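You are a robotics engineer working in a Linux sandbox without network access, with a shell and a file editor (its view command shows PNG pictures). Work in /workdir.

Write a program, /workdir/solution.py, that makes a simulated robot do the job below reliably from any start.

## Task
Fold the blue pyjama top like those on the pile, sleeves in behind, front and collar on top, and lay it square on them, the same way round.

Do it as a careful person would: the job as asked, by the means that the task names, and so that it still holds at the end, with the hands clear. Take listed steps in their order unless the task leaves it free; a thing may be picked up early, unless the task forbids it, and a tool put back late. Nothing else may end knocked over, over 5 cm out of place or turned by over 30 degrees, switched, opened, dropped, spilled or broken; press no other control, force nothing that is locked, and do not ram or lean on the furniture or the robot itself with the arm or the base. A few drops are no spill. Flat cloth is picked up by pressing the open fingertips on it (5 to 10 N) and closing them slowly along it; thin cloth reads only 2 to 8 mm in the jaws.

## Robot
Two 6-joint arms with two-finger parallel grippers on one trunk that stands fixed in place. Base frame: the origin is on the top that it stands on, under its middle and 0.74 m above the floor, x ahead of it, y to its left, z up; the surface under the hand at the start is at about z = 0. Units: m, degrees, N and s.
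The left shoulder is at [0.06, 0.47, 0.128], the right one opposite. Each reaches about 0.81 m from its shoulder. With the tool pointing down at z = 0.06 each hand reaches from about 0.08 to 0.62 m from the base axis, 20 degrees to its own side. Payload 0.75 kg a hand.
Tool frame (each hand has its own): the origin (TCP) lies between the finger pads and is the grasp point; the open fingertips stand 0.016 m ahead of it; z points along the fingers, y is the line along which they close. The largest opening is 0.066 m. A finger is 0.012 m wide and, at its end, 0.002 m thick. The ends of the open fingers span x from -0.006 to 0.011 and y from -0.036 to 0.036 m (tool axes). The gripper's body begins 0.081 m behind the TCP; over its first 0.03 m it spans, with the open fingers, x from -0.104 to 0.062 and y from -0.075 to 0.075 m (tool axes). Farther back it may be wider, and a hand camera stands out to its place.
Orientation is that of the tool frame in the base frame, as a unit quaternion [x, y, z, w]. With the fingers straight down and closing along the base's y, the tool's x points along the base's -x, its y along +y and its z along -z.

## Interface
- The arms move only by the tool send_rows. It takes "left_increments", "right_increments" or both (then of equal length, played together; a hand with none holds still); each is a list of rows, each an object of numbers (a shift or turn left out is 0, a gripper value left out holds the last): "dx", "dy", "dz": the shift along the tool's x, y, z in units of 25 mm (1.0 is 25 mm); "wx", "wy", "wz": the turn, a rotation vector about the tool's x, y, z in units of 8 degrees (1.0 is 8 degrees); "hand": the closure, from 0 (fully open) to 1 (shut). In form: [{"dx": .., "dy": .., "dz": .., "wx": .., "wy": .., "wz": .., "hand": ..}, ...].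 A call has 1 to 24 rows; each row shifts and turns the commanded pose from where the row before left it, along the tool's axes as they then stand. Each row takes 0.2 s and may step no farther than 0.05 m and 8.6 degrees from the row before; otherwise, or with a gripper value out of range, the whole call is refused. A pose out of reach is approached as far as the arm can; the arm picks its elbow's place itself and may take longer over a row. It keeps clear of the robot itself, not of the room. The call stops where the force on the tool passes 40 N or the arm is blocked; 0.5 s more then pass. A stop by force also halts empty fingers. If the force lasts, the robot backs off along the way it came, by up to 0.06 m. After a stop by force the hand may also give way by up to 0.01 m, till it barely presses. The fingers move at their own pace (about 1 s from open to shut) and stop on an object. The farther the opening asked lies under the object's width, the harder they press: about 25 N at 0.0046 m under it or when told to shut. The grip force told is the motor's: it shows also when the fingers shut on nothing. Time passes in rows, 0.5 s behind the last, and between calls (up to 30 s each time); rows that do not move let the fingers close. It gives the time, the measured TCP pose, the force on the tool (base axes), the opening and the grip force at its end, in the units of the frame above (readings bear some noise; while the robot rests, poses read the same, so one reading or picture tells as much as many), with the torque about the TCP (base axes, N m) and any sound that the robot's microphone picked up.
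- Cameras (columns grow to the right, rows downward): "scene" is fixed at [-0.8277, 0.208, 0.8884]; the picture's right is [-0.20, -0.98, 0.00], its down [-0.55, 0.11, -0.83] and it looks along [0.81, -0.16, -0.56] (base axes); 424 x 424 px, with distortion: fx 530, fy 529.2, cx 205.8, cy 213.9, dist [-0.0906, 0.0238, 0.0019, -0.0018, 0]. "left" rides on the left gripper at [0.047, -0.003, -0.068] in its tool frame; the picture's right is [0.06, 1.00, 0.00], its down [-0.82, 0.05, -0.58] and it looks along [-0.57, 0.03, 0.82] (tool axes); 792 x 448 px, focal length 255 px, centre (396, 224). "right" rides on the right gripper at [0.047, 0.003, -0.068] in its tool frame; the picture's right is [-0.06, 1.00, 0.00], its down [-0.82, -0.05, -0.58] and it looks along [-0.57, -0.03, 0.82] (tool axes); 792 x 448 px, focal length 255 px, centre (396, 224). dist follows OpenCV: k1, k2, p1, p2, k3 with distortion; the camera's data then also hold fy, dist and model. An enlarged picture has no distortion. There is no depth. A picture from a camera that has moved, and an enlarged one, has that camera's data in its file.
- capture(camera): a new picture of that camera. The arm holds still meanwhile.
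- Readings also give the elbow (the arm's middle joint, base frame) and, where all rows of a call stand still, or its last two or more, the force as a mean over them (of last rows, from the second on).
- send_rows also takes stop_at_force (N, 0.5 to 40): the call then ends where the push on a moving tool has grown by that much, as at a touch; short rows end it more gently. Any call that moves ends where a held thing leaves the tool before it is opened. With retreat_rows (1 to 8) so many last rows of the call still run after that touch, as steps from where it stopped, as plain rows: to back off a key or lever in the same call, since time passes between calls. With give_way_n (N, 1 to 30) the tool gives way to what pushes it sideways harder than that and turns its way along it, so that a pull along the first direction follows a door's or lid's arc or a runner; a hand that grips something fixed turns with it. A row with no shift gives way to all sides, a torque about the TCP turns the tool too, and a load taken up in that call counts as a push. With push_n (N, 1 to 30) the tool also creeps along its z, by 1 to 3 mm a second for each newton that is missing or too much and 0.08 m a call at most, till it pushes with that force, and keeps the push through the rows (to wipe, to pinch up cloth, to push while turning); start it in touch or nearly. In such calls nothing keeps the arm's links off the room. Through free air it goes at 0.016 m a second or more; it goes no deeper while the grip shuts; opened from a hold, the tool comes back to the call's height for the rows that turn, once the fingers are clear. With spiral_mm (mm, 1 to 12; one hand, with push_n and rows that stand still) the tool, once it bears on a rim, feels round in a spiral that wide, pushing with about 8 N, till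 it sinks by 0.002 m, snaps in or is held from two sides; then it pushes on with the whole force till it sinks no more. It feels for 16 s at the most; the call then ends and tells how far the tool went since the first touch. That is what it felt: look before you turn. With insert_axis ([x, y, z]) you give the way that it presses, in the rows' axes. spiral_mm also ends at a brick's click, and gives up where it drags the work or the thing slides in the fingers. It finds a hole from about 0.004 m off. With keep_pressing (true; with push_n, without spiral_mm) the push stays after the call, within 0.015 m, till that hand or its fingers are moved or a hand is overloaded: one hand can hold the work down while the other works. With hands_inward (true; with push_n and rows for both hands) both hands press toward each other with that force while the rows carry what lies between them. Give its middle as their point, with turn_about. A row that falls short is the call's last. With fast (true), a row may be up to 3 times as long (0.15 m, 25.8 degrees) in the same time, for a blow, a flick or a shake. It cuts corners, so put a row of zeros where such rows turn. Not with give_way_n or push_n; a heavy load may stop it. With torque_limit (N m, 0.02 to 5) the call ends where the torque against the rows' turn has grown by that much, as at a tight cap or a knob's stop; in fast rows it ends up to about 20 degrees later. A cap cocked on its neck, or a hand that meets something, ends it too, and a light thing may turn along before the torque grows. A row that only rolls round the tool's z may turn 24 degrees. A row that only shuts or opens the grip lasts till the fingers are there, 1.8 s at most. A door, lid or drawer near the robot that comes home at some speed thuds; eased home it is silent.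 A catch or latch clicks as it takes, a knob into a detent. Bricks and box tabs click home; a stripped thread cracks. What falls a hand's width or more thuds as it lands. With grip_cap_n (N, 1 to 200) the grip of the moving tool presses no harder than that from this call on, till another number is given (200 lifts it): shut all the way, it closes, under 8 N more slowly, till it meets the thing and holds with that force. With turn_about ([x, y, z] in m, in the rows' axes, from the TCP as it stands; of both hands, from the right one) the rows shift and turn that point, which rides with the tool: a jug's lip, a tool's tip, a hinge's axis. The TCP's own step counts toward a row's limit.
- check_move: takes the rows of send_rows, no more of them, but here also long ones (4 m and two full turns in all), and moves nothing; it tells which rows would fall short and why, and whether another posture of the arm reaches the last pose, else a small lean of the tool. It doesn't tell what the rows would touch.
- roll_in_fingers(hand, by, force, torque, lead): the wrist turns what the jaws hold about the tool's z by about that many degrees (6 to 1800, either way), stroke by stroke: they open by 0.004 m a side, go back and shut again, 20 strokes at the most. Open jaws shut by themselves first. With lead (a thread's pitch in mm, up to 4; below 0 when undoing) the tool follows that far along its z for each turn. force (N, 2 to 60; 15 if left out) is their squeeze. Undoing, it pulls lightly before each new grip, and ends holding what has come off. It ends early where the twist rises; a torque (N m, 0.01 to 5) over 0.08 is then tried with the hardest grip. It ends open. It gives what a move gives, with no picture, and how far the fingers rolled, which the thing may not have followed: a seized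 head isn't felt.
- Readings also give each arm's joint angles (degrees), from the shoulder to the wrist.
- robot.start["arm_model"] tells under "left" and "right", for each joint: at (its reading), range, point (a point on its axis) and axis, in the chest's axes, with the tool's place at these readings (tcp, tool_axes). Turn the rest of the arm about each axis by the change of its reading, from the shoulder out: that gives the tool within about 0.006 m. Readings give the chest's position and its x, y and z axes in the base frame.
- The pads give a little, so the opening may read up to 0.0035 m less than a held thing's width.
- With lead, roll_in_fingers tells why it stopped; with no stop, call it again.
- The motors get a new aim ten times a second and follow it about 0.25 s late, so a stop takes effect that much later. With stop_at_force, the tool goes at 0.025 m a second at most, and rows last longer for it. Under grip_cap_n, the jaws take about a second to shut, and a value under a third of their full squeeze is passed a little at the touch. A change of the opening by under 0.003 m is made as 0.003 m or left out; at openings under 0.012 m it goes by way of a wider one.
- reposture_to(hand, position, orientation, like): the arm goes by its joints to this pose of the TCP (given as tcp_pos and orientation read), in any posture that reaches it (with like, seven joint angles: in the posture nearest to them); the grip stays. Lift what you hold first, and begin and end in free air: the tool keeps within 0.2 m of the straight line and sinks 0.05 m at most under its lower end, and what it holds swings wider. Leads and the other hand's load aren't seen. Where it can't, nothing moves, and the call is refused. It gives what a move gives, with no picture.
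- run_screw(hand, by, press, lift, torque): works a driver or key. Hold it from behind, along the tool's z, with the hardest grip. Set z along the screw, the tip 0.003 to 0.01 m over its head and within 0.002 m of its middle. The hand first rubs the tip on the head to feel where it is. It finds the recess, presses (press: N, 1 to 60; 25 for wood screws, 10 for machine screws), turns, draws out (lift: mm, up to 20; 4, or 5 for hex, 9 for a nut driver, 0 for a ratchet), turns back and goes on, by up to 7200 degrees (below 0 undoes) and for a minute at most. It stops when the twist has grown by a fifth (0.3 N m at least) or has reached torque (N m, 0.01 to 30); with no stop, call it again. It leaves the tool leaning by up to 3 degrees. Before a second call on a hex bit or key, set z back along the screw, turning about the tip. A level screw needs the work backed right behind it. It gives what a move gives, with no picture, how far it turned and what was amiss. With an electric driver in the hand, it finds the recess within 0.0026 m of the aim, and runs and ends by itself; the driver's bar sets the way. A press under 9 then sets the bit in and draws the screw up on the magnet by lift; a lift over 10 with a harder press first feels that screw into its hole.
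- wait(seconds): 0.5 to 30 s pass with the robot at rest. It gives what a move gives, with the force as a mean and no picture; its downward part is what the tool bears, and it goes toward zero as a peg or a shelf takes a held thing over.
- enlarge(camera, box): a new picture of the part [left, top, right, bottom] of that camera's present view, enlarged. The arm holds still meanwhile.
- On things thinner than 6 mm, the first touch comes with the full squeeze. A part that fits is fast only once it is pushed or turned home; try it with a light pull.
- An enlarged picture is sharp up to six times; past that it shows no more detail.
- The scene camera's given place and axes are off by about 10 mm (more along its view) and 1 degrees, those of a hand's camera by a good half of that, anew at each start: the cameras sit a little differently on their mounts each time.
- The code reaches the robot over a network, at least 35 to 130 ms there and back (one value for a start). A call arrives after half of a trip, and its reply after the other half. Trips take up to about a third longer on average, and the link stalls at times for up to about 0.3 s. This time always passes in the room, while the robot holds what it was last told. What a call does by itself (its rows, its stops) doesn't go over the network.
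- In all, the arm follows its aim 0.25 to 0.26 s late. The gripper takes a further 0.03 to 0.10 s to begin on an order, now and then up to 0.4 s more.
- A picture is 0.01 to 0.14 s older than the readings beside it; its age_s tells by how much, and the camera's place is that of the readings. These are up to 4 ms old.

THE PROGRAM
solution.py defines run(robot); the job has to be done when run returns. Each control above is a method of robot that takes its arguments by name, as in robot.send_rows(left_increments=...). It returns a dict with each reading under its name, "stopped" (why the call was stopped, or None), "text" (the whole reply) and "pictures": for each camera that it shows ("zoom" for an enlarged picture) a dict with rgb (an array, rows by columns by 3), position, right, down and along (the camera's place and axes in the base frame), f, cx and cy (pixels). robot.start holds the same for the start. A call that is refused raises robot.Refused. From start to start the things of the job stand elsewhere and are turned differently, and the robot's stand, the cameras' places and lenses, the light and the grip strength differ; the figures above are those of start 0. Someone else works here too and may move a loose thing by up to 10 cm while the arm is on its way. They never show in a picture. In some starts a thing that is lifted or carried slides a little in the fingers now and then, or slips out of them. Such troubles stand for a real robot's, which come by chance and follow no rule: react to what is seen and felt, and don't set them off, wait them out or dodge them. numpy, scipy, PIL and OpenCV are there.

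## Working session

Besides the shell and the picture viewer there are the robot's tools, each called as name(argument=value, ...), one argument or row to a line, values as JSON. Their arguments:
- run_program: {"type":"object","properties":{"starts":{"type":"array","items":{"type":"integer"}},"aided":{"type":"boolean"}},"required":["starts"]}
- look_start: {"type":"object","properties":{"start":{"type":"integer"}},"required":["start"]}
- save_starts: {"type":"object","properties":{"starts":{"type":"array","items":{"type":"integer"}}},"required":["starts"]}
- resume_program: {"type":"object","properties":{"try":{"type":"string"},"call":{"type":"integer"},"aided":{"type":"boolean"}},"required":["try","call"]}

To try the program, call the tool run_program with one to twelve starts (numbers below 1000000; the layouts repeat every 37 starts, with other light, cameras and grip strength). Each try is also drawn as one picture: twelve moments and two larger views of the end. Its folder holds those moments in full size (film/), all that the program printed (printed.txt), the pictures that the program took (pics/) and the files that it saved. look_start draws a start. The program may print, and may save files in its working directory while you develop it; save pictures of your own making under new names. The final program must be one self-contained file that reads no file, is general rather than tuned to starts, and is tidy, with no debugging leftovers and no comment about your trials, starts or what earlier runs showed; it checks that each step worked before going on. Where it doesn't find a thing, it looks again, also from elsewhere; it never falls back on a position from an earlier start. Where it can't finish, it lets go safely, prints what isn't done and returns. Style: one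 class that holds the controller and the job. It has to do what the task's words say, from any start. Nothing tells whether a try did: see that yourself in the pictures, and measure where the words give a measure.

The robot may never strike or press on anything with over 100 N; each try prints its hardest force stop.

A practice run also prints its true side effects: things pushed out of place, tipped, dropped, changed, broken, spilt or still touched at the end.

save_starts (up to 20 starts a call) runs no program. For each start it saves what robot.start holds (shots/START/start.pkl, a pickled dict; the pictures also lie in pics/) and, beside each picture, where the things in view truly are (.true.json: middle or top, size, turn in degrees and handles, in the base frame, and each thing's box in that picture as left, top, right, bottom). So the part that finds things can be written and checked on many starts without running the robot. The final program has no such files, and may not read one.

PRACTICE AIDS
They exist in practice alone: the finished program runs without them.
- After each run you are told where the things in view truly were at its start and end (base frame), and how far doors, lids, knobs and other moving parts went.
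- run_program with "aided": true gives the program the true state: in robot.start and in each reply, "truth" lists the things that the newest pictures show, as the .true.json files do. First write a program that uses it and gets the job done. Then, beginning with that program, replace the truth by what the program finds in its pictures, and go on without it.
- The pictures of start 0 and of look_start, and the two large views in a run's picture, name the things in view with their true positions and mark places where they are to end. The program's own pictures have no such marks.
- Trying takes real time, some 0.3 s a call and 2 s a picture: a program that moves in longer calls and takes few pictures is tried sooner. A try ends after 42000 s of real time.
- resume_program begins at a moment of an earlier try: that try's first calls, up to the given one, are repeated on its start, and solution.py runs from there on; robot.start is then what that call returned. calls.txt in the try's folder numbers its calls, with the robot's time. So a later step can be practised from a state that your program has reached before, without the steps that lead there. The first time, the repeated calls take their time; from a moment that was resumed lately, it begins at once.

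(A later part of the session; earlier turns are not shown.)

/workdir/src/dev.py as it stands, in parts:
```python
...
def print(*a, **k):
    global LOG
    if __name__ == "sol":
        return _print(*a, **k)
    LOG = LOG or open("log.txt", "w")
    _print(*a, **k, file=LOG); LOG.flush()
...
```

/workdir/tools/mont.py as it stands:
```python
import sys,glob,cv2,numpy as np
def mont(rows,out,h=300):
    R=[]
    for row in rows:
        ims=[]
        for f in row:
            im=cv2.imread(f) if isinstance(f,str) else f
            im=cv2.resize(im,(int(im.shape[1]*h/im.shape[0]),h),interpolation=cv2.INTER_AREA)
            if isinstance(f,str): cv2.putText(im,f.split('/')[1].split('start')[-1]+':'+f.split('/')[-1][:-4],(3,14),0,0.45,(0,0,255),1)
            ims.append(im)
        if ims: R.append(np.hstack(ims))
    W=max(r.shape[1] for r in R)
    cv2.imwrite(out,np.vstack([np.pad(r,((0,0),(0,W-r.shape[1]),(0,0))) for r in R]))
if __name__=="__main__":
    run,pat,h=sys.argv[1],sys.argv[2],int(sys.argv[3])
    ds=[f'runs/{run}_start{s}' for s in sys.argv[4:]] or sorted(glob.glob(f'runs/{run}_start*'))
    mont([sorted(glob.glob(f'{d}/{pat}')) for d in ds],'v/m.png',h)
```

View /workdir/v/n.png

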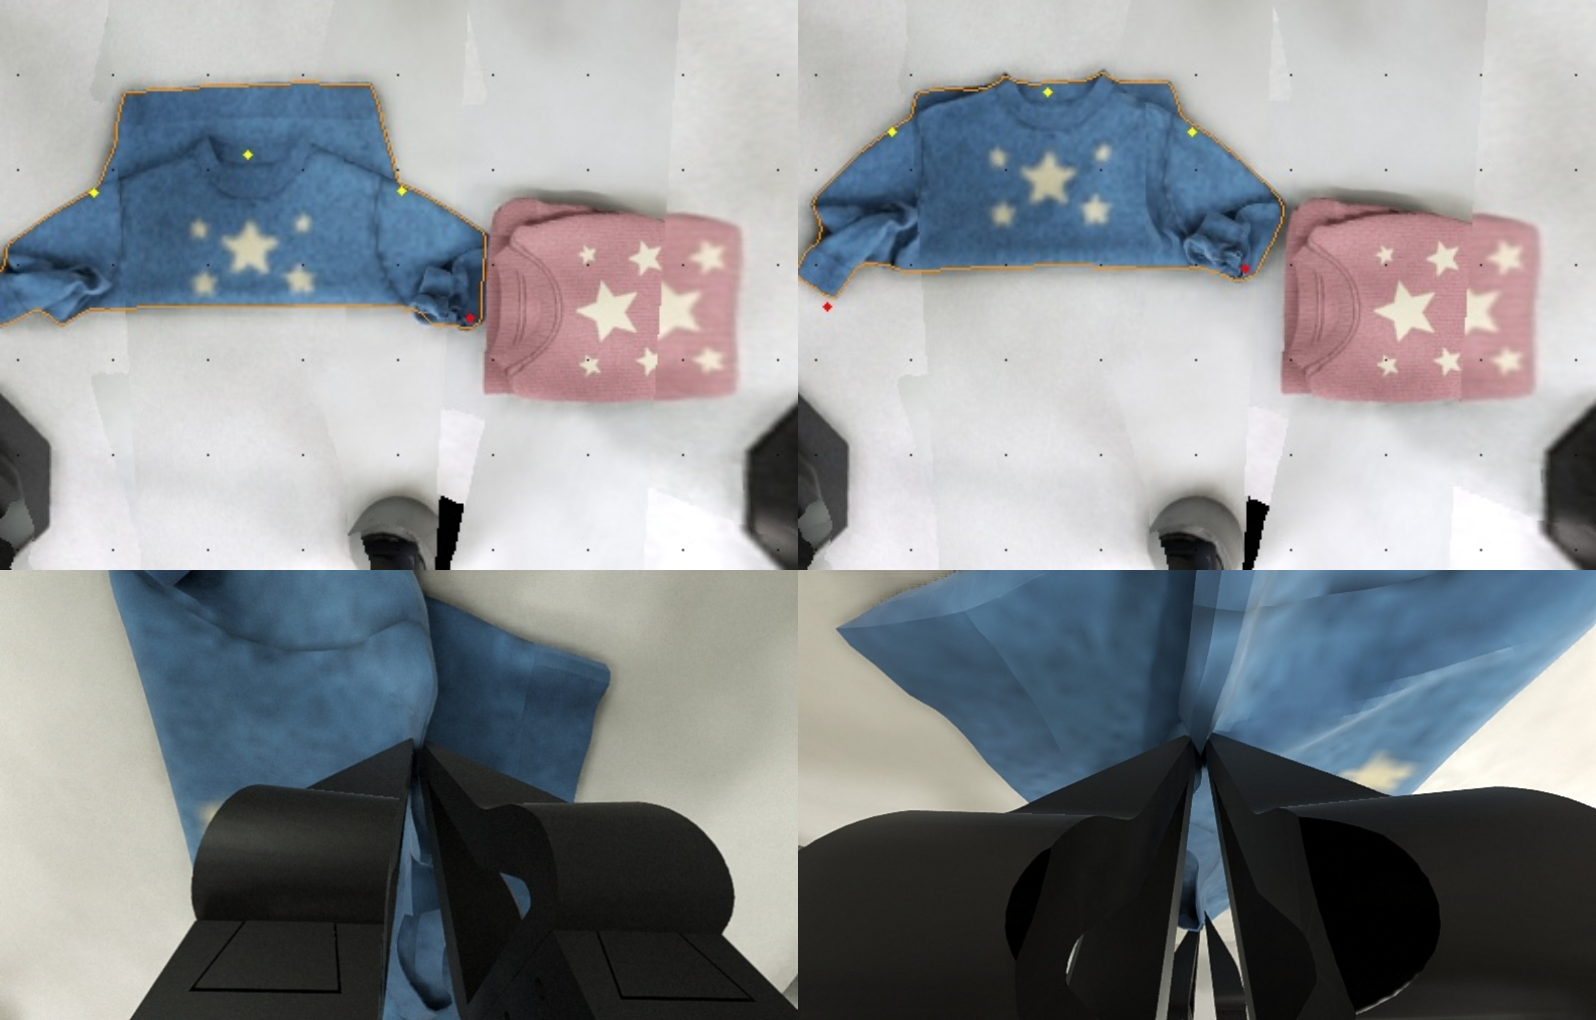

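```bash
cd /workdir && cat > tools/al.py <<'E'
"""al.py RUNS... : table of align steps."""
import sys,glob,re,ast
for run in sys.argv[1:]:
    for f in sorted(glob.glob(f'/workdir/runs/{run}_start*/log.txt')):
        L=open(f).read().split('\n'); n=int(f.split('start')[1].split('/')[0]); B=n%37 in (0,3,6,10,12,16,18,19,23,24,34,35)
        out=[];last=None
        for l in L:
            if l.startswith('[L]'): out.append('|L')
            if l.startswith('[heap]'): last=None
            if l.startswith('TOP'):
                t=ast.literal_eval(l[4:]); last=t
                out.append(f"[{t['length']*1000:.0f}+{t['star']*1000:.0f}={1000*(t['length']+t['star']):.0f}]" if t else '[None]')
            m=re.match(r"\s+press #\d+ (\d+) (\{.*\})",l)
            if m and last and int(m[1])<44: out.append(m[1]+':'+'/'.join(f"{k[0]}{v}" for k,v in ast.literal_eval(m[2]).items()))
            if l.startswith('FOLD'): break
        print(run,n,'B' if B else 'A',' '.join(out))
E
python3 tools/al.py 022 024 025 027 028
```

```text
022 223 A |L [234+62=296] 31:l3.5/r3.9 [202+91=293]
022 225 B |L [232+60=292] 31:l0.0/r2.9 34:l6.2 [202+88=290]
022 226 A |L [236+62=298] 31:l4.6/r4.9 [200+90=290]
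022 227 A |L [234+63=297] 31:l3.5/r4.1 [198+90=288]
022 231 A |L [232+65=297] 31:l5.6/r4.6 [202+88=290]
022 232 B |L [234+60=294] 31:l4.8/r5.7 [200+88=288]
022 233 A |L [236+63=299] |L [236+63=299] 31:l4.8/r4.0 [200+91=291]
022 235 A |L [232+65=297] |L [232+65=297] 31:l4.6/r4.5 [202+89=291]
022 238 B |L [236+62=298] 31:l6.7/r3.2 [196+89=285]
022 245 B |L [230+62=292] 31:l2.7/r6.1 [226+64=290] 31:l2.3/r1.9 [202+87=289]
022 247 A |L [228+68=296] |L [226+66=292] 31:l2.7/r3.8 [208+88=296]
022 255 A |L [212+57=269] 31:l3.1/r3.2 [198+82=280]
024 223 A |L [236+64=300] 31:l3.1/r2.9 [200+92=292]
024 225 B |L [232+61=293] 31:l0.0/r2.4 34:l2.4 [198+83=281]
024 226 A |L [234+64=298] 31:l4.3/r1.9 [200+91=291]
024 227 A |L [236+64=300] 31:l6.4/r4.9 [204+89=293]
024 231 A |L [228+63=291] 31:l5.5/r7.4 [194+90=284]
024 232 B |L [234+62=296] 31:l5.3/r3.8 [200+89=289]
024 238 B |L [232+62=294] 31:l6.7/r2.9 [200+90=290]
024 255 A |L [214+56=270] 31:l4.5/r0.0 34:r0.4 38:r1.8 [202+91=293]
024 260 A |L [236+62=298] 31:l2.0/r2.0 [200+91=291]
024 262 B |L [234+60=294] 31:l0.0/r2.9 34:l2.2 [200+89=289]
024 263 A |L [234+61=295] 31:l3.5/r3.8 [196+90=286]
024 264 A |L [234+63=297] 31:l4.8/r2.0 [204+91=295]
025 223 A |L [236+62=298] 31:l4.3/r5.5 [204+92=296]
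025 225 B |L [230+61=291] 31:l0.0/r2.4 34:l1.9 [198+89=287]
025 226 A |L [236+62=298] 31:l3.0/r0.8 34:r6.7 [204+91=295]
025 227 A |L [236+64=300] 31:l7.5/r6.7 [202+91=293]
025 231 A |L [222+68=290] 31:l3.5/r2.1 [206+89=295]
025 232 B |L [236+61=297] 31:l2.3/r2.1 [200+90=290]
025 238 B |L [232+62=294] 31:l4.8/r3.0 [196+88=284]
025 240 B |L [230+62=292] 31:l0.0/r3.5 34:l2.0 [200+84=284]
025 246 B |L [236+63=299] 31:l5.5/r4.0 [204+88=292]
025 255 A |L [232+64=296] 31:l6.9/r3.5 [200+90=290]
025 263 A |L [232+60=292] 31:l3.5/r3.8 [200+86=286]
025 269 B |L [236+61=297] 31:l4.5/r3.5 [204+90=294]
027 223 A |L [236+63=299] 31:l2.2/r5.0 [204+90=294]
027 225 B |L [236+62=298] 31:l3.1/r1.9 [196+89=285]
027 226 A |L [236+62=298] 36:l4.1/r3.8 [198+91=289]
027 227 A |L [236+63=299] 36:l3.2/r3.8 [202+91=293]
027 231 A |L [234+62=296] 31:l5.5/r5.7 [230+61=291] 31:l5.2/r3.1 [202+88=290]
027 232 B |L [236+62=298] 36:l3.2/r4.0 [200+90=290]
027 238 B |L [232+59=291] 36:l4.6/r4.2 [196+88=284]
027 240 B |L [232+61=293] 36:l3.2/r4.9 [None] |L [None] |L [None] |L [None]
027 246 B |L [236+63=299] 31:l3.5/r4.7 [200+89=289]
027 255 A |L [222+68=290] 36:l4.0/r3.0 [202+88=290]
027 263 A |L [232+60=292] 31:l3.0/r6.6 [198+88=286]
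027 269 B |L [234+60=294] 31:l5.4/r6.4 [196+89=285]
028 223 A |L [234+65=299] 32:l3.9/r5.0 [204+91=295]
028 225 B |L [234+60=294] 32:l4.8/r2.9 [200+90=290]
028 228 B |L [230+53=283] 32:l3.4/r5.9 [196+72=268]
028 231 A |L [230+63=293] 32:l5.0/r7.8 [202+88=290]
028 232 B |L [236+62=298] 32:l7.1/r3.6 [198+91=289]
028 238 B |L [232+61=293] 32:l4.8/r5.6 [192+85=277]
028 240 B |L [230+63=293] 32:l7.8/r6.7 [196+89=285]
028 241 B |L [234+62=296] 32:l3.6/r5.5 [192+92=284]
028 246 B |L [236+61=297] 32:l4.7/r3.2 [196+89=285]
028 255 A |L [222+58=280] 32:l3.4/r5.0 [202+91=293]
028 256 B |L [234+63=297] 32:l4.6/r4.2 [196+92=288]
028 257 B |L [234+61=295] 32:l2.2/r3.5 35:l3.5 [None] |L [None] |L [None] |L [None]
```

```bash
cd /workdir && cat > tools/cf.py <<'E'
"""cf.py RUNS... : table of cuff pinches."""
import sys,glob,re,ast,numpy as np
def vec(s): return np.array(s.split(),float)
for run in sys.argv[1:]:
    for f in sorted(glob.glob(f'/workdir/runs/{run}_start*/log.txt')):
        L=open(f).read().split('\n'); n=int(f.split('start')[1].split('/')[0]); B=n%37 in (0,3,6,10,12,16,18,19,23,24,34,35)
        i=next((i for i,l in enumerate(L) if l.startswith('[stretch')),None)
        if i is None: continue
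        T=lambda l: ast.literal_eval(re.search(r'truth (\[\[.*?\]\])',l)[1])
        H=lambda l: [vec(x) for x in re.findall(r'\| [lr] \[(.*?)\]',l)]
        j=max(k for k in range(i) if L[k].startswith('[heap]'))
        c0=np.array(T(L[j+1])); p=H(L[i-1]); h=H(L[i]); c=np.array(T(L[i+1]))
        o=[0,1] if c[0,1]>c[1,1] else [1,0]
        e=c0[1,:2]-c0[0,:2]; e/=np.linalg.norm(e); R=np.array([e,[-e[1],e[0]]])
        s=''
        for k in (0,1):
            hand=o.index(k); s+=f" cuff{k} {'lr'[hand]} at {(1000*R@(p[hand][:2]-c0[k,:2])).round()} d={1000*np.linalg.norm(c[k]-h[hand]):3.0f}"
        top=next(l for l in L[i:] if l.startswith('TOP')); t=ast.literal_eval(top[4:])
        ev=[('left' if 'left the tool' in l else 'force' if 'force' in l else 'other') for l in L[j:i] if l.strip().startswith('#')]
        print(run,n,'B' if B else 'A',s,'|',(f"y={abs(t['origin'][1])*1000:.0f} {t['length']*1000:.0f}+{t['star']*1000:.0f} ang {np.degrees(np.arctan(t['axes'][1][0]/t['axes'][0][0])):.0f}" if t else None),sum('press' in l for l in L[j:i]),*ev)
E
python3 tools/cf.py 024 025 027 028
```

```text
024 223 A  cuff0 r at [-16. -55.] d= 96 cuff1 l at [-8. 15.] d= 17 | y=164 236+64 ang 1 1 left
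024 225 B  cuff0 l at [-17. -61.] d= 80 cuff1 r at [-3. -1.] d= 14 | y=167 232+61 ang 3 1
024 226 A  cuff0 r at [-16. -52.] d=105 cuff1 l at [-6.  9.] d= 19 | y=158 234+64 ang 0 1
024 227 A  cuff0 r at [-10. -62.] d= 83 cuff1 l at [-5. -0.] d= 18 | y=165 236+64 ang 4 1
024 231 A  cuff0 r at [-12. -58.] d=100 cuff1 l at [-9.  2.] d= 18 | y=167 228+63 ang -0 1 left
024 232 B  cuff0 l at [-18. -60.] d=101 cuff1 r at [-9.  0.] d= 20 | y=158 234+62 ang 2 1
024 238 B  cuff0 l at [-13. -56.] d= 98 cuff1 r at [-4.  6.] d= 18 | y=154 232+62 ang 2 1
024 255 A  cuff0 r at [-17. -47.] d= 91 cuff1 l at [-11.   8.] d= 21 | y=143 214+56 ang 1 1
024 260 A  cuff0 r at [-19. -57.] d=100 cuff1 l at [-9.  9.] d= 17 | y=165 236+62 ang 2 1
024 262 B  cuff0 l at [-20. -62.] d= 98 cuff1 r at [-5. -1.] d= 19 | y=169 234+60 ang 4 1
024 263 A  cuff0 r at [-15. -51.] d= 97 cuff1 l at [-10.  14.] d= 19 | y=165 234+61 ang 0 1
024 264 A  cuff0 r at [-12. -62.] d= 84 cuff1 l at [-1. -0.] d= 19 | y=157 234+63 ang 4 1
025 223 A  cuff0 r at [-14. -54.] d= 99 cuff1 l at [-8. 15.] d= 18 | y=167 236+62 ang 0 1
025 225 B  cuff0 l at [-18. -64.] d= 85 cuff1 r at [-3. -3.] d= 20 | y=164 230+61 ang 3 1
025 226 A  cuff0 r at [-18. -52.] d=101 cuff1 l at [-6. 11.] d= 20 | y=164 236+62 ang 3 1
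025 227 A  cuff0 r at [-10. -63.] d= 83 cuff1 l at [-4.  4.] d= 19 | y=168 236+64 ang 5 1
025 231 A  cuff0 r at [-13. -57.] d=103 cuff1 l at [-9.  5.] d= 19 | y=167 222+68 ang -0 1
025 232 B  cuff0 l at [-17. -60.] d= 99 cuff1 r at [-7. -2.] d= 19 | y=159 236+61 ang 3 1
025 238 B  cuff0 l at [-13. -57.] d= 97 cuff1 r at [-6.  7.] d= 19 | y=155 232+62 ang 1 1
025 240 B  cuff0 l at [-17. -62.] d= 83 cuff1 r at [-8. -1.] d= 17 | y=164 230+62 ang 1 1
025 246 B  cuff0 l at [-22. -59.] d= 94 cuff1 r at [-6.  3.] d= 19 | y=164 236+63 ang 3 1
025 255 A  cuff0 r at [-18. -42.] d= 93 cuff1 l at [-9.  6.] d= 22 | y=147 232+64 ang 0 1 force
025 263 A  cuff0 r at [-18. -50.] d=106 cuff1 l at [-7. 14.] d= 20 | y=160 232+60 ang 2 1
025 269 B  cuff0 l at [-17. -60.] d= 97 cuff1 r at [-5.  0.] d= 19 | y=159 236+61 ang 2 1
027 223 A  cuff0 r at [-17. -55.] d=103 cuff1 l at [-4. 10.] d= 18 | y=166 236+63 ang 2 1
027 225 B  cuff0 l at [-20. -62.] d= 97 cuff1 r at [-4. -6.] d= 17 | y=161 236+62 ang 2 1 left
027 226 A  cuff0 r at [-19. -55.] d=104 cuff1 l at [-6.  9.] d= 18 | y=161 236+62 ang 3 1
027 227 A  cuff0 r at [ -8. -65.] d= 79 cuff1 l at [-2. -1.] d= 19 | y=172 236+63 ang 4 1
027 231 A  cuff0 r at [-13. -61.] d=100 cuff1 l at [-7.  1.] d= 19 | y=168 234+62 ang 1 1
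027 232 B  cuff0 l at [-18. -59.] d=100 cuff1 r at [-7.  4.] d= 20 | y=159 236+62 ang 3 1
027 238 B  cuff0 l at [-13. -59.] d= 92 cuff1 r at [-4. 10.] d= 19 | y=165 232+59 ang 4 1
027 240 B  cuff0 l at [-16. -63.] d= 77 cuff1 r at [-8.  1.] d= 15 | y=168 232+61 ang 2 1 left
027 246 B  cuff0 l at [-23. -56.] d= 94 cuff1 r at [-7.  3.] d= 17 | y=159 236+63 ang 3 1
027 255 A  cuff0 r at [-20. -46.] d= 93 cuff1 l at [-6. 12.] d= 16 | y=145 222+68 ang -0 1 left
027 263 A  cuff0 r at [-16. -54.] d=101 cuff1 l at [-8. 15.] d= 20 | y=166 232+60 ang 2 1
027 269 B  cuff0 l at [-19. -60.] d=102 cuff1 r at [-7.  4.] d= 20 | y=158 234+60 ang 2 1
028 223 A  cuff0 r at [-15. -56.] d=100 cuff1 l at [-4. 11.] d= 17 | y=168 234+65 ang 1 1
028 225 B  cuff0 l at [-18. -65.] d= 91 cuff1 r at [-3. -5.] d= 20 | y=159 234+60 ang 3 1 left
028 228 B  cuff0 l at [-13. -60.] d= 56 cuff1 r at [-8.  3.] d= 20 | y=242 230+53 ang 2 1 left
028 231 A  cuff0 r at [-14. -59.] d=102 cuff1 l at [-6. -3.] d= 21 | y=170 230+63 ang 0 1
028 232 B  cuff0 l at [-19. -64.] d=100 cuff1 r at [-7.  3.] d= 19 | y=158 236+62 ang 2 1 left
028 238 B  cuff0 l at [-13. -60.] d= 88 cuff1 r at [-7.  9.] d= 19 | y=160 232+61 ang 3 1
028 240 B  cuff0 l at [-18. -65.] d= 85 cuff1 r at [-7. -1.] d= 16 | y=167 230+63 ang 2 1
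028 241 B  cuff0 l at [-20. -62.] d= 93 cuff1 r at [-8.  1.] d= 17 | y=164 234+62 ang 3 1 left
028 246 B  cuff0 l at [-21. -58.] d= 94 cuff1 r at [-7.  6.] d= 17 | y=162 236+61 ang 3 1
028 255 A  cuff0 r at [-20. -44.] d= 83 cuff1 l at [-7.  8.] d= 19 | y=142 222+58 ang -0 1 left
028 256 B  cuff0 l at [-16. -59.] d= 96 cuff1 r at [-5.  8.] d= 19 | y=162 234+63 ang 4 1 left
028 257 B  cuff0 l at [-20. -46.] d= 98 cuff1 r at [-4. 10.] d= 20 | y=156 234+61 ang 0 1 left
```

```bash
cd /workdir && cat tools/tv.py tools/edges.py; python3 tools/tv.py 028 -1 m 232 256 223 225 240 241 255 246 231 238 228; python3 tools/edges.py 028 -1; grep -h RESULT runs/028_start*/log.txt | cut -c1-250
```

```text
"""tv.py RUN k out starts: the top views of the k-th end picture, large"""
import sys,glob,cv2; sys.path.insert(0,'/workdir/tools')
from pk import sheet
run,k,out=sys.argv[1],int(sys.argv[2]),sys.argv[3]; ims=[]
for s in sys.argv[4:]:
    fs=sorted(glob.glob(f'/workdir/runs/{run}_start{s}/s*_end.jpg'))
    if not fs: continue
    im=cv2.imread(fs[min(k,len(fs)-1)])[20:320,20:320].copy(); cv2.putText(im,s,(3,16),0,0.6,(0,0,255),2); ims.append(im)
sheet(ims,out,310)
"""edges.py RUN k [starts]: outline of the packet in the pile's frame from the k-th end view (mm)"""
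import sys,glob,pickle,re; sys.path.insert(0,'/workdir/tools')
from sol import *
BS=(0,3,6,10,12,16,18,19,23,24,34,35)
def measure(f):
    views,pile,tp,b=pickle.load(open(f,'rb')); v=views[0]
    g=np.stack(np.meshgrid(np.arange(-170,170),np.arange(-170,170)),-1)*0.001
    yaw=tp[2] if np.any(tp) else pile[2]
    px=project(v,at(g@rot(2,yaw)[:2,:2].T+pile[:2],0.064))[0].astype('f4')
    rgb=cv2.remap(v['rgb'].astype('f4')/v['white'],px,None,cv2.INTER_LINEAR)
    m=largest_blob(opened(ndimage.binary_fill_holes(closed(opened(blue_mask(rgb),1),14)),3)); c=g[m]
    # shift so that the outline's diagonal extremes agree with the truth
    d=np.zeros(2)
    if b:
        tc=(np.array(b['corners'])[:,:2]-tp[:2])@rot(2,tp[2])[:2,:2]; rim=cv2.convexHull(c.astype('f4'))[:,0]
        for _ in range(5): d=d+np.median([t-(rim+d)[np.linalg.norm(rim+d-t,axis=1).argmin()] for t in tc],0)
    c=c+d
    ex=lambda ax,w:np.array(extent(c,ax,w))*1000
    r=dict(far=[ex(0,y)[0] for y in (-.07,0,.06)],near=[ex(0,y)[1] for y in (-.07,0,.06)],fold=[ex(1,x)[0] for x in (-.05,0,.07)],collar=[ex(1,x)[1] for x in (-.07,0,.07)],box=np.r_[c.min(0),c.max(0)]*1000,d=d*1000)
    return r,b
if __name__=="__main__":
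    run,k=sys.argv[1],int(sys.argv[2])
    for s in sys.argv[3:] or [d.split('start')[-1] for d in sorted(glob.glob(f'/workdir/runs/{run}_start*'))]:
        fs=sorted(glob.glob(f'/workdir/runs/{run}_start{s}/v*.pkl'))
        if not fs: print(s,'none'); continue
        r,b=measure(fs[min(k,len(fs)-1)])
        print(s,'B' if int(s)%37 in BS else 'A',*[f"{a} {' '.join(f'{x:4.0f}' for x in v)} |" for a,v in r.items()],b and b['top_z'])
223 A far -100 -106 -108 | near  106  108  106 | fold -113 -117  -98 | collar   87   88   87 | box -108 -117  108   98 | d    0   -0 | 0.098
225 B far  -93 -105 -104 | near   93   91  103 | fold -100  -93  -91 | collar  105   94   91 | box -106 -100  104  110 | d   -2   -1 | 0.094
228 B far  -83  -97 -110 | near   95   85   92 | fold  -88  -88  -84 | collar   93  100  101 | box -110  -92   98  103 | d   -1    2 | 0.103
231 A far  -97 -107 -111 | near  101  104  101 | fold -116 -118  -99 | collar   84   89   93 | box -111 -120  104  102 | d    2   -3 | 0.091
232 B far  -87  -97  -96 | near   92   89   94 | fold -104 -105  -96 | collar  102   88   85 | box  -99 -108   96  107 | d   -4   -0 | 0.095
238 B far  -94 -108 -117 | near   98   83   93 | fold -113  -90  -86 | collar  102   93   99 | box -117 -113   98  103 | d  -11  -17 | 0.112
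240 B far  -91 -102 -101 | near   93   89   94 | fold  -94  -92  -89 | collar  105   97   99 | box -108  -95   96  107 | d    0    0 | 0.095
241 B far  -90 -106 -109 | near   97   96  104 | fold -100  -95  -94 | collar  102   93   98 | box -110 -102  105  108 | d   -1   -2 | 0.092
246 B far  -90  -99 -104 | near   96   94  100 | fold -114 -114  -98 | collar   99   91   91 | box -104 -115  100  106 | d   -4  -17 | 0.09
255 A far  -90  -96  -98 | near  107  107  107 | fold -103  -98 -100 | collar   87   87   94 | box  -99 -106  110   97 | d    0   -3 | 0.095
256 B far  -91  -99 -106 | near  100   96  108 | fold -114 -118 -104 | collar  100   88   88 | box -107 -118  108  106 | d   -4   -5 | 0.091
257 none
RESULT corners [[-111, 76], [-91, -110], [93, -106], [106, 84]] own [[-49, -52], [18, -65], [69, 43], [-71, 63], [4, 87]] centre [[-5, -30]] 0.067 top 0.098 open 0.24 pile [   0.248    0.196 -175.   ] [   0.259    0.2   -179.   ]
RESULT corners [[-111, 76], [-91, -110], [93, -107], [106, 84]] own [[-49, -52], [18, -65], [69, 43], [-71, 63], [4, 87]] centre [[-5, -30]] 0.067 top 0.098 open 0.24 pile [   0.248    0.196 -175.   ] [   0.259    0.2   -179.   ]
RESULT corners [[-123, 83], [-61, -113], [85, -88], [79, 95]] own [[-15, 23], [19, -67], [57, 46], [-74, 83], [-11, 85]] centre [[-9, -10]] 0.067 top 0.094 open 0.22 pile [ 0.276 -0.2    6.   ] [ 0.264 -0.21   2.   ]
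RESULT corners [[-103, 89], [-87, -87], [83, -90], [88, 89]] own [[-15, 24], [19, -67], [57, 46], [-68, 83], [-8, 86]] centre [[-8, -9]] 0.067 top 0.094 open 0.21 pile [ 0.276 -0.2    6.   ] [ 0.264 -0.21   2.   ]
RESULT corners [[-101, 92], [-74, -105], [83, -81], [89, 96]] own [[-58, 50], [27, -73], [69, 53], [-24, 55], [-35, 87]] centre [[-12, -14]] 0.069 top 0.103 open 0.2 pile [ 0.272 -0.208  2.   ] [ 0.261 -0.208 -2.   ]
RESULT corners [[-101, 92], [-72, -99], [81, -82], [90, 96]] own [[-58, 50], [27, -73], [69, 53], [-24, 55], [-34, 88]] centre [[-13, -13]] 0.07 top 0.103 open 0.2 pile [ 0.272 -0.208  2.   ] [ 0.261 -0.208 -2.   ]
RESULT corners [[-108, 88], [-89, -109], [96, -98], [93, 102]] own [[-58, -61], [15, -62], [54, 50], [-73, 65], [1, 88]] centre [[-8, -26]] 0.065 top 0.09 open 0.24 pile [   0.243    0.2   -179.   ] [  0.256   0.202 178.   ]
RESULT corners [[-108, 88], [-88, -106], [95, -98], [93, 102]] own [[-58, -61], [15, -62], [54, 50], [-73, 66], [1, 88]] centre [[-8, -24]] 0.065 top 0.091 open 0.24 pile [   0.243    0.2   -179.   ] [  0.256   0.202 178.   ]
RESULT corners [[-118, 86], [-81, -98], [84, -96], [87, 86]] own [[-56, 22], [10, -72], [50, 59], [-67, 87], [-7, 96]] centre [[-10, -12]] 0.067 top 0.095 open 0.22 pile [ 0.283 -0.211  4.   ] [ 0.271 -0.215  0.   ]
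RESULT corners [[-94, 98], [-82, -97], [82, -97], [87, 86]] own [[-53, 22], [10, -68], [50, 59], [-56, 85], [-5, 96]] centre [[-9, -11]] 0.067 top 0.095 open 0.21 pile [ 0.283 -0.211  4.   ] [ 0.271 -0.215  0.   ]
RESULT corners [[-113, 73], [-95, -97], [81, -91], [89, 94]] own [[-70, 21], [-20, -57], [53, 38], [-66, 55], [-26, 71]] centre [[-20, -16]] 0.069 top 0.112 open 0.22 pile [ 0.279 -0.202  3.   ] [ 0.268 -0.204 -2.   ]
RESULT corners [[-114, 75], [-94, -96], [79, -93], [90, 95]] own [[-69, 22], [-22, -54], [54, 39], [-66, 56], [-27, 72]] centre [[-20, -14]] 0.069 top 0.112 open 0.22 pile [ 0.284 -0.185 -2.   ] [ 0.274 -0.181 -6.   ]
RESULT corners [[-115, 98], [-88, -92], [86, -82], [90, 90]] own [[-62, 5], [38, -72], [46, 61], [-71, 91], [-2, 102]] centre [[-13, -9]] 0.066 top 0.093 open 0.22 pile [ 0.264 -0.203  1.   ] [ 0.254 -0.207 -2.   ]
RESULT corners [[-106, 90], [-89, -87], [84, -82], [90, 90]] own [[-63, 5], [37, -72], [46, 61], [-67, 88], [-1, 103]] centre [[-12, -7]] 0.067 top 0.095 open 0.21 pile [ 0.264 -0.203  1.   ] [ 0.254 -0.207 -2.   ]
RESULT corners [[-120, 90], [-85, -97], [85, -94], [83, 99]] own [[-52, 37], [16, -54], [60, 60], [-85, 84], [-5, 98]] centre [[-11, -8]] 0.066 top 0.09 open 0.23 pile [ 0.281 -0.204  7.   ] [ 0.275 -0.214  4.   ]
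RESULT corners [[-111, 91], [-86, -95], [86, -95], [84, 99]] own [[-51, 36], [16, -54], [60, 60], [-73, 85], [-3, 99]] centre [[-9, -7]] 0.067 top 0.092 open 0.22 pile [ 0.281 -0.204  7.   ] [ 0.275 -0.214  4.   ]
RESULT corners [[-114, 77], [-64, -123], [94, -92], [85, 91]] own [[-34, 12], [23, -83], [51, 55], [-71, 74], [-5, 91]] centre [[-8, -21]] 0.065 top 0.09 open 0.23 pile [ 0.28  -0.196  2.   ] [ 0.27  -0.201 -2.   ]
RESULT corners [[-93, 85], [-84, -103], [91, -94], [86, 91]] own [[-33, 12], [24, -81], [51, 56], [-62, 74], [-1, 93]] centre [[-7, -19]] 0.066 top 0.09 open 0.22 pile [ 0.283 -0.183  0.   ] [ 0.273 -0.185 -4.   ]
RESULT corners [[-99, 91], [-81, -106], [103, -97], [106, 90]] own [[-35, -6], [48, -73], [59, 41], [-56, 66], [11, 88]] centre [[5, -20]] 0.067 top 0.094 open 0.23 pile [   0.226    0.196 -173.   ] [   0.238    0.208 -176.   ]
RESULT corners [[-99, 91], [-79, -104], [103, -98], [106, 90]] own [[-35, -5], [48, -73], [59, 41], [-56, 66], [11, 88]] centre [[5, -20]] 0.067 top 0.095 open 0.23 pile [   0.226    0.196 -173.   ] [   0.238    0.208 -176.   ]
RESULT corners [[-116, 82], [-63, -118], [88, -100], [83, 93]] own [[-52, 18], [7, -68], [60, 47], [-74, 81], [-1, 95]] centre [[-4, -18]] 0.066 top 0.09 open 0.23 pile [ 0.284 -0.208  4.   ] [ 0.274 -0.214  1.   ]
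RESULT corners [[-97, 93], [-81, -99], [86, -103], [86, 92]] own [[-50, 19], [6, -67], [61, 46], [-67, 83], [3, 96]] centre [[-4, -17]] 0.066 top 0.091 open 0.23 pile [ 0.285 -0.208  4.   ] [ 0.275 -0.213  0.   ]
```

View /workdir/v/m.png

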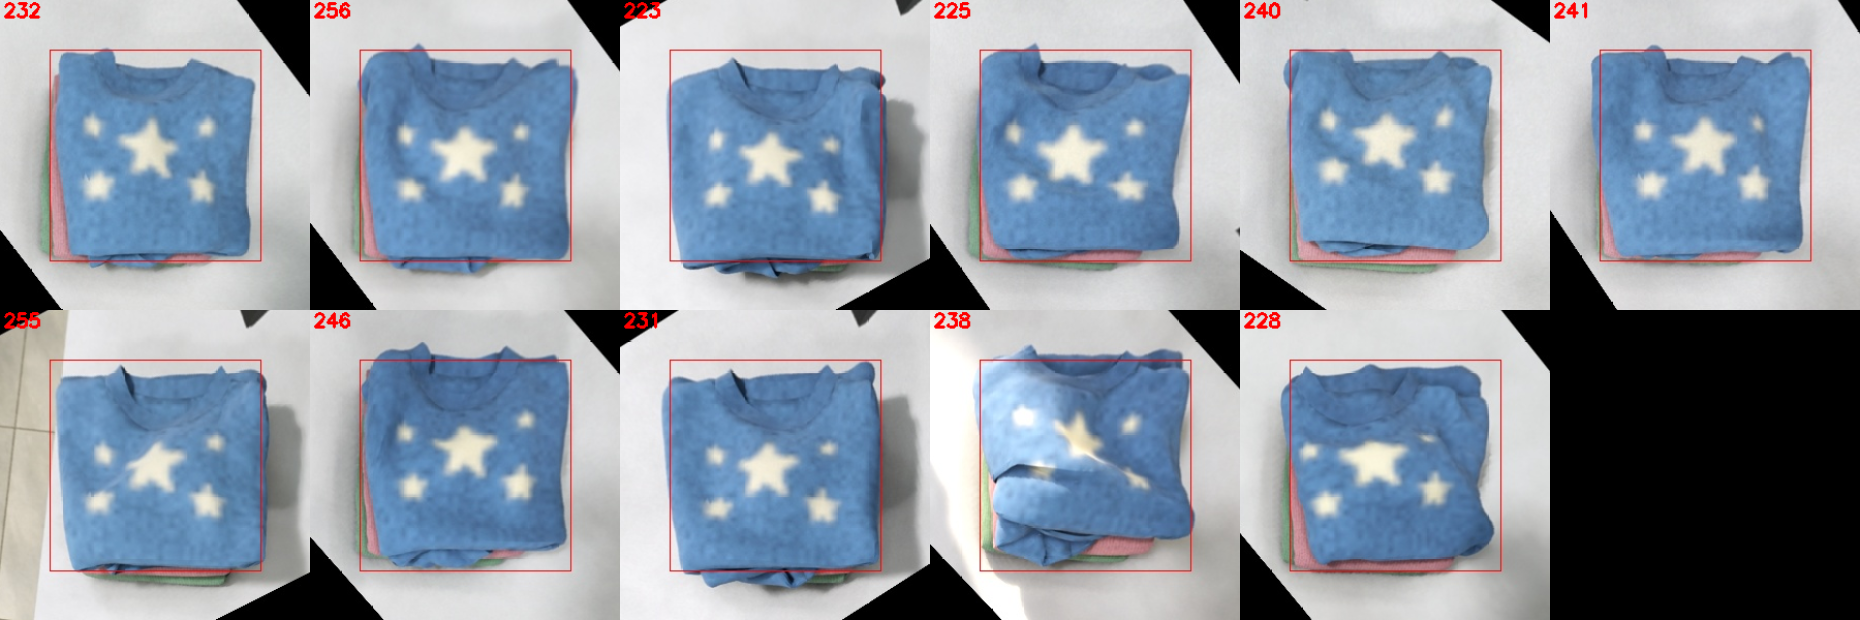

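```bash
cd /workdir && python3 tools/pk.py 028 'z0,z1,z2,z3,z4' 375 m 223 231 255 232
```

```text
(no output)
```

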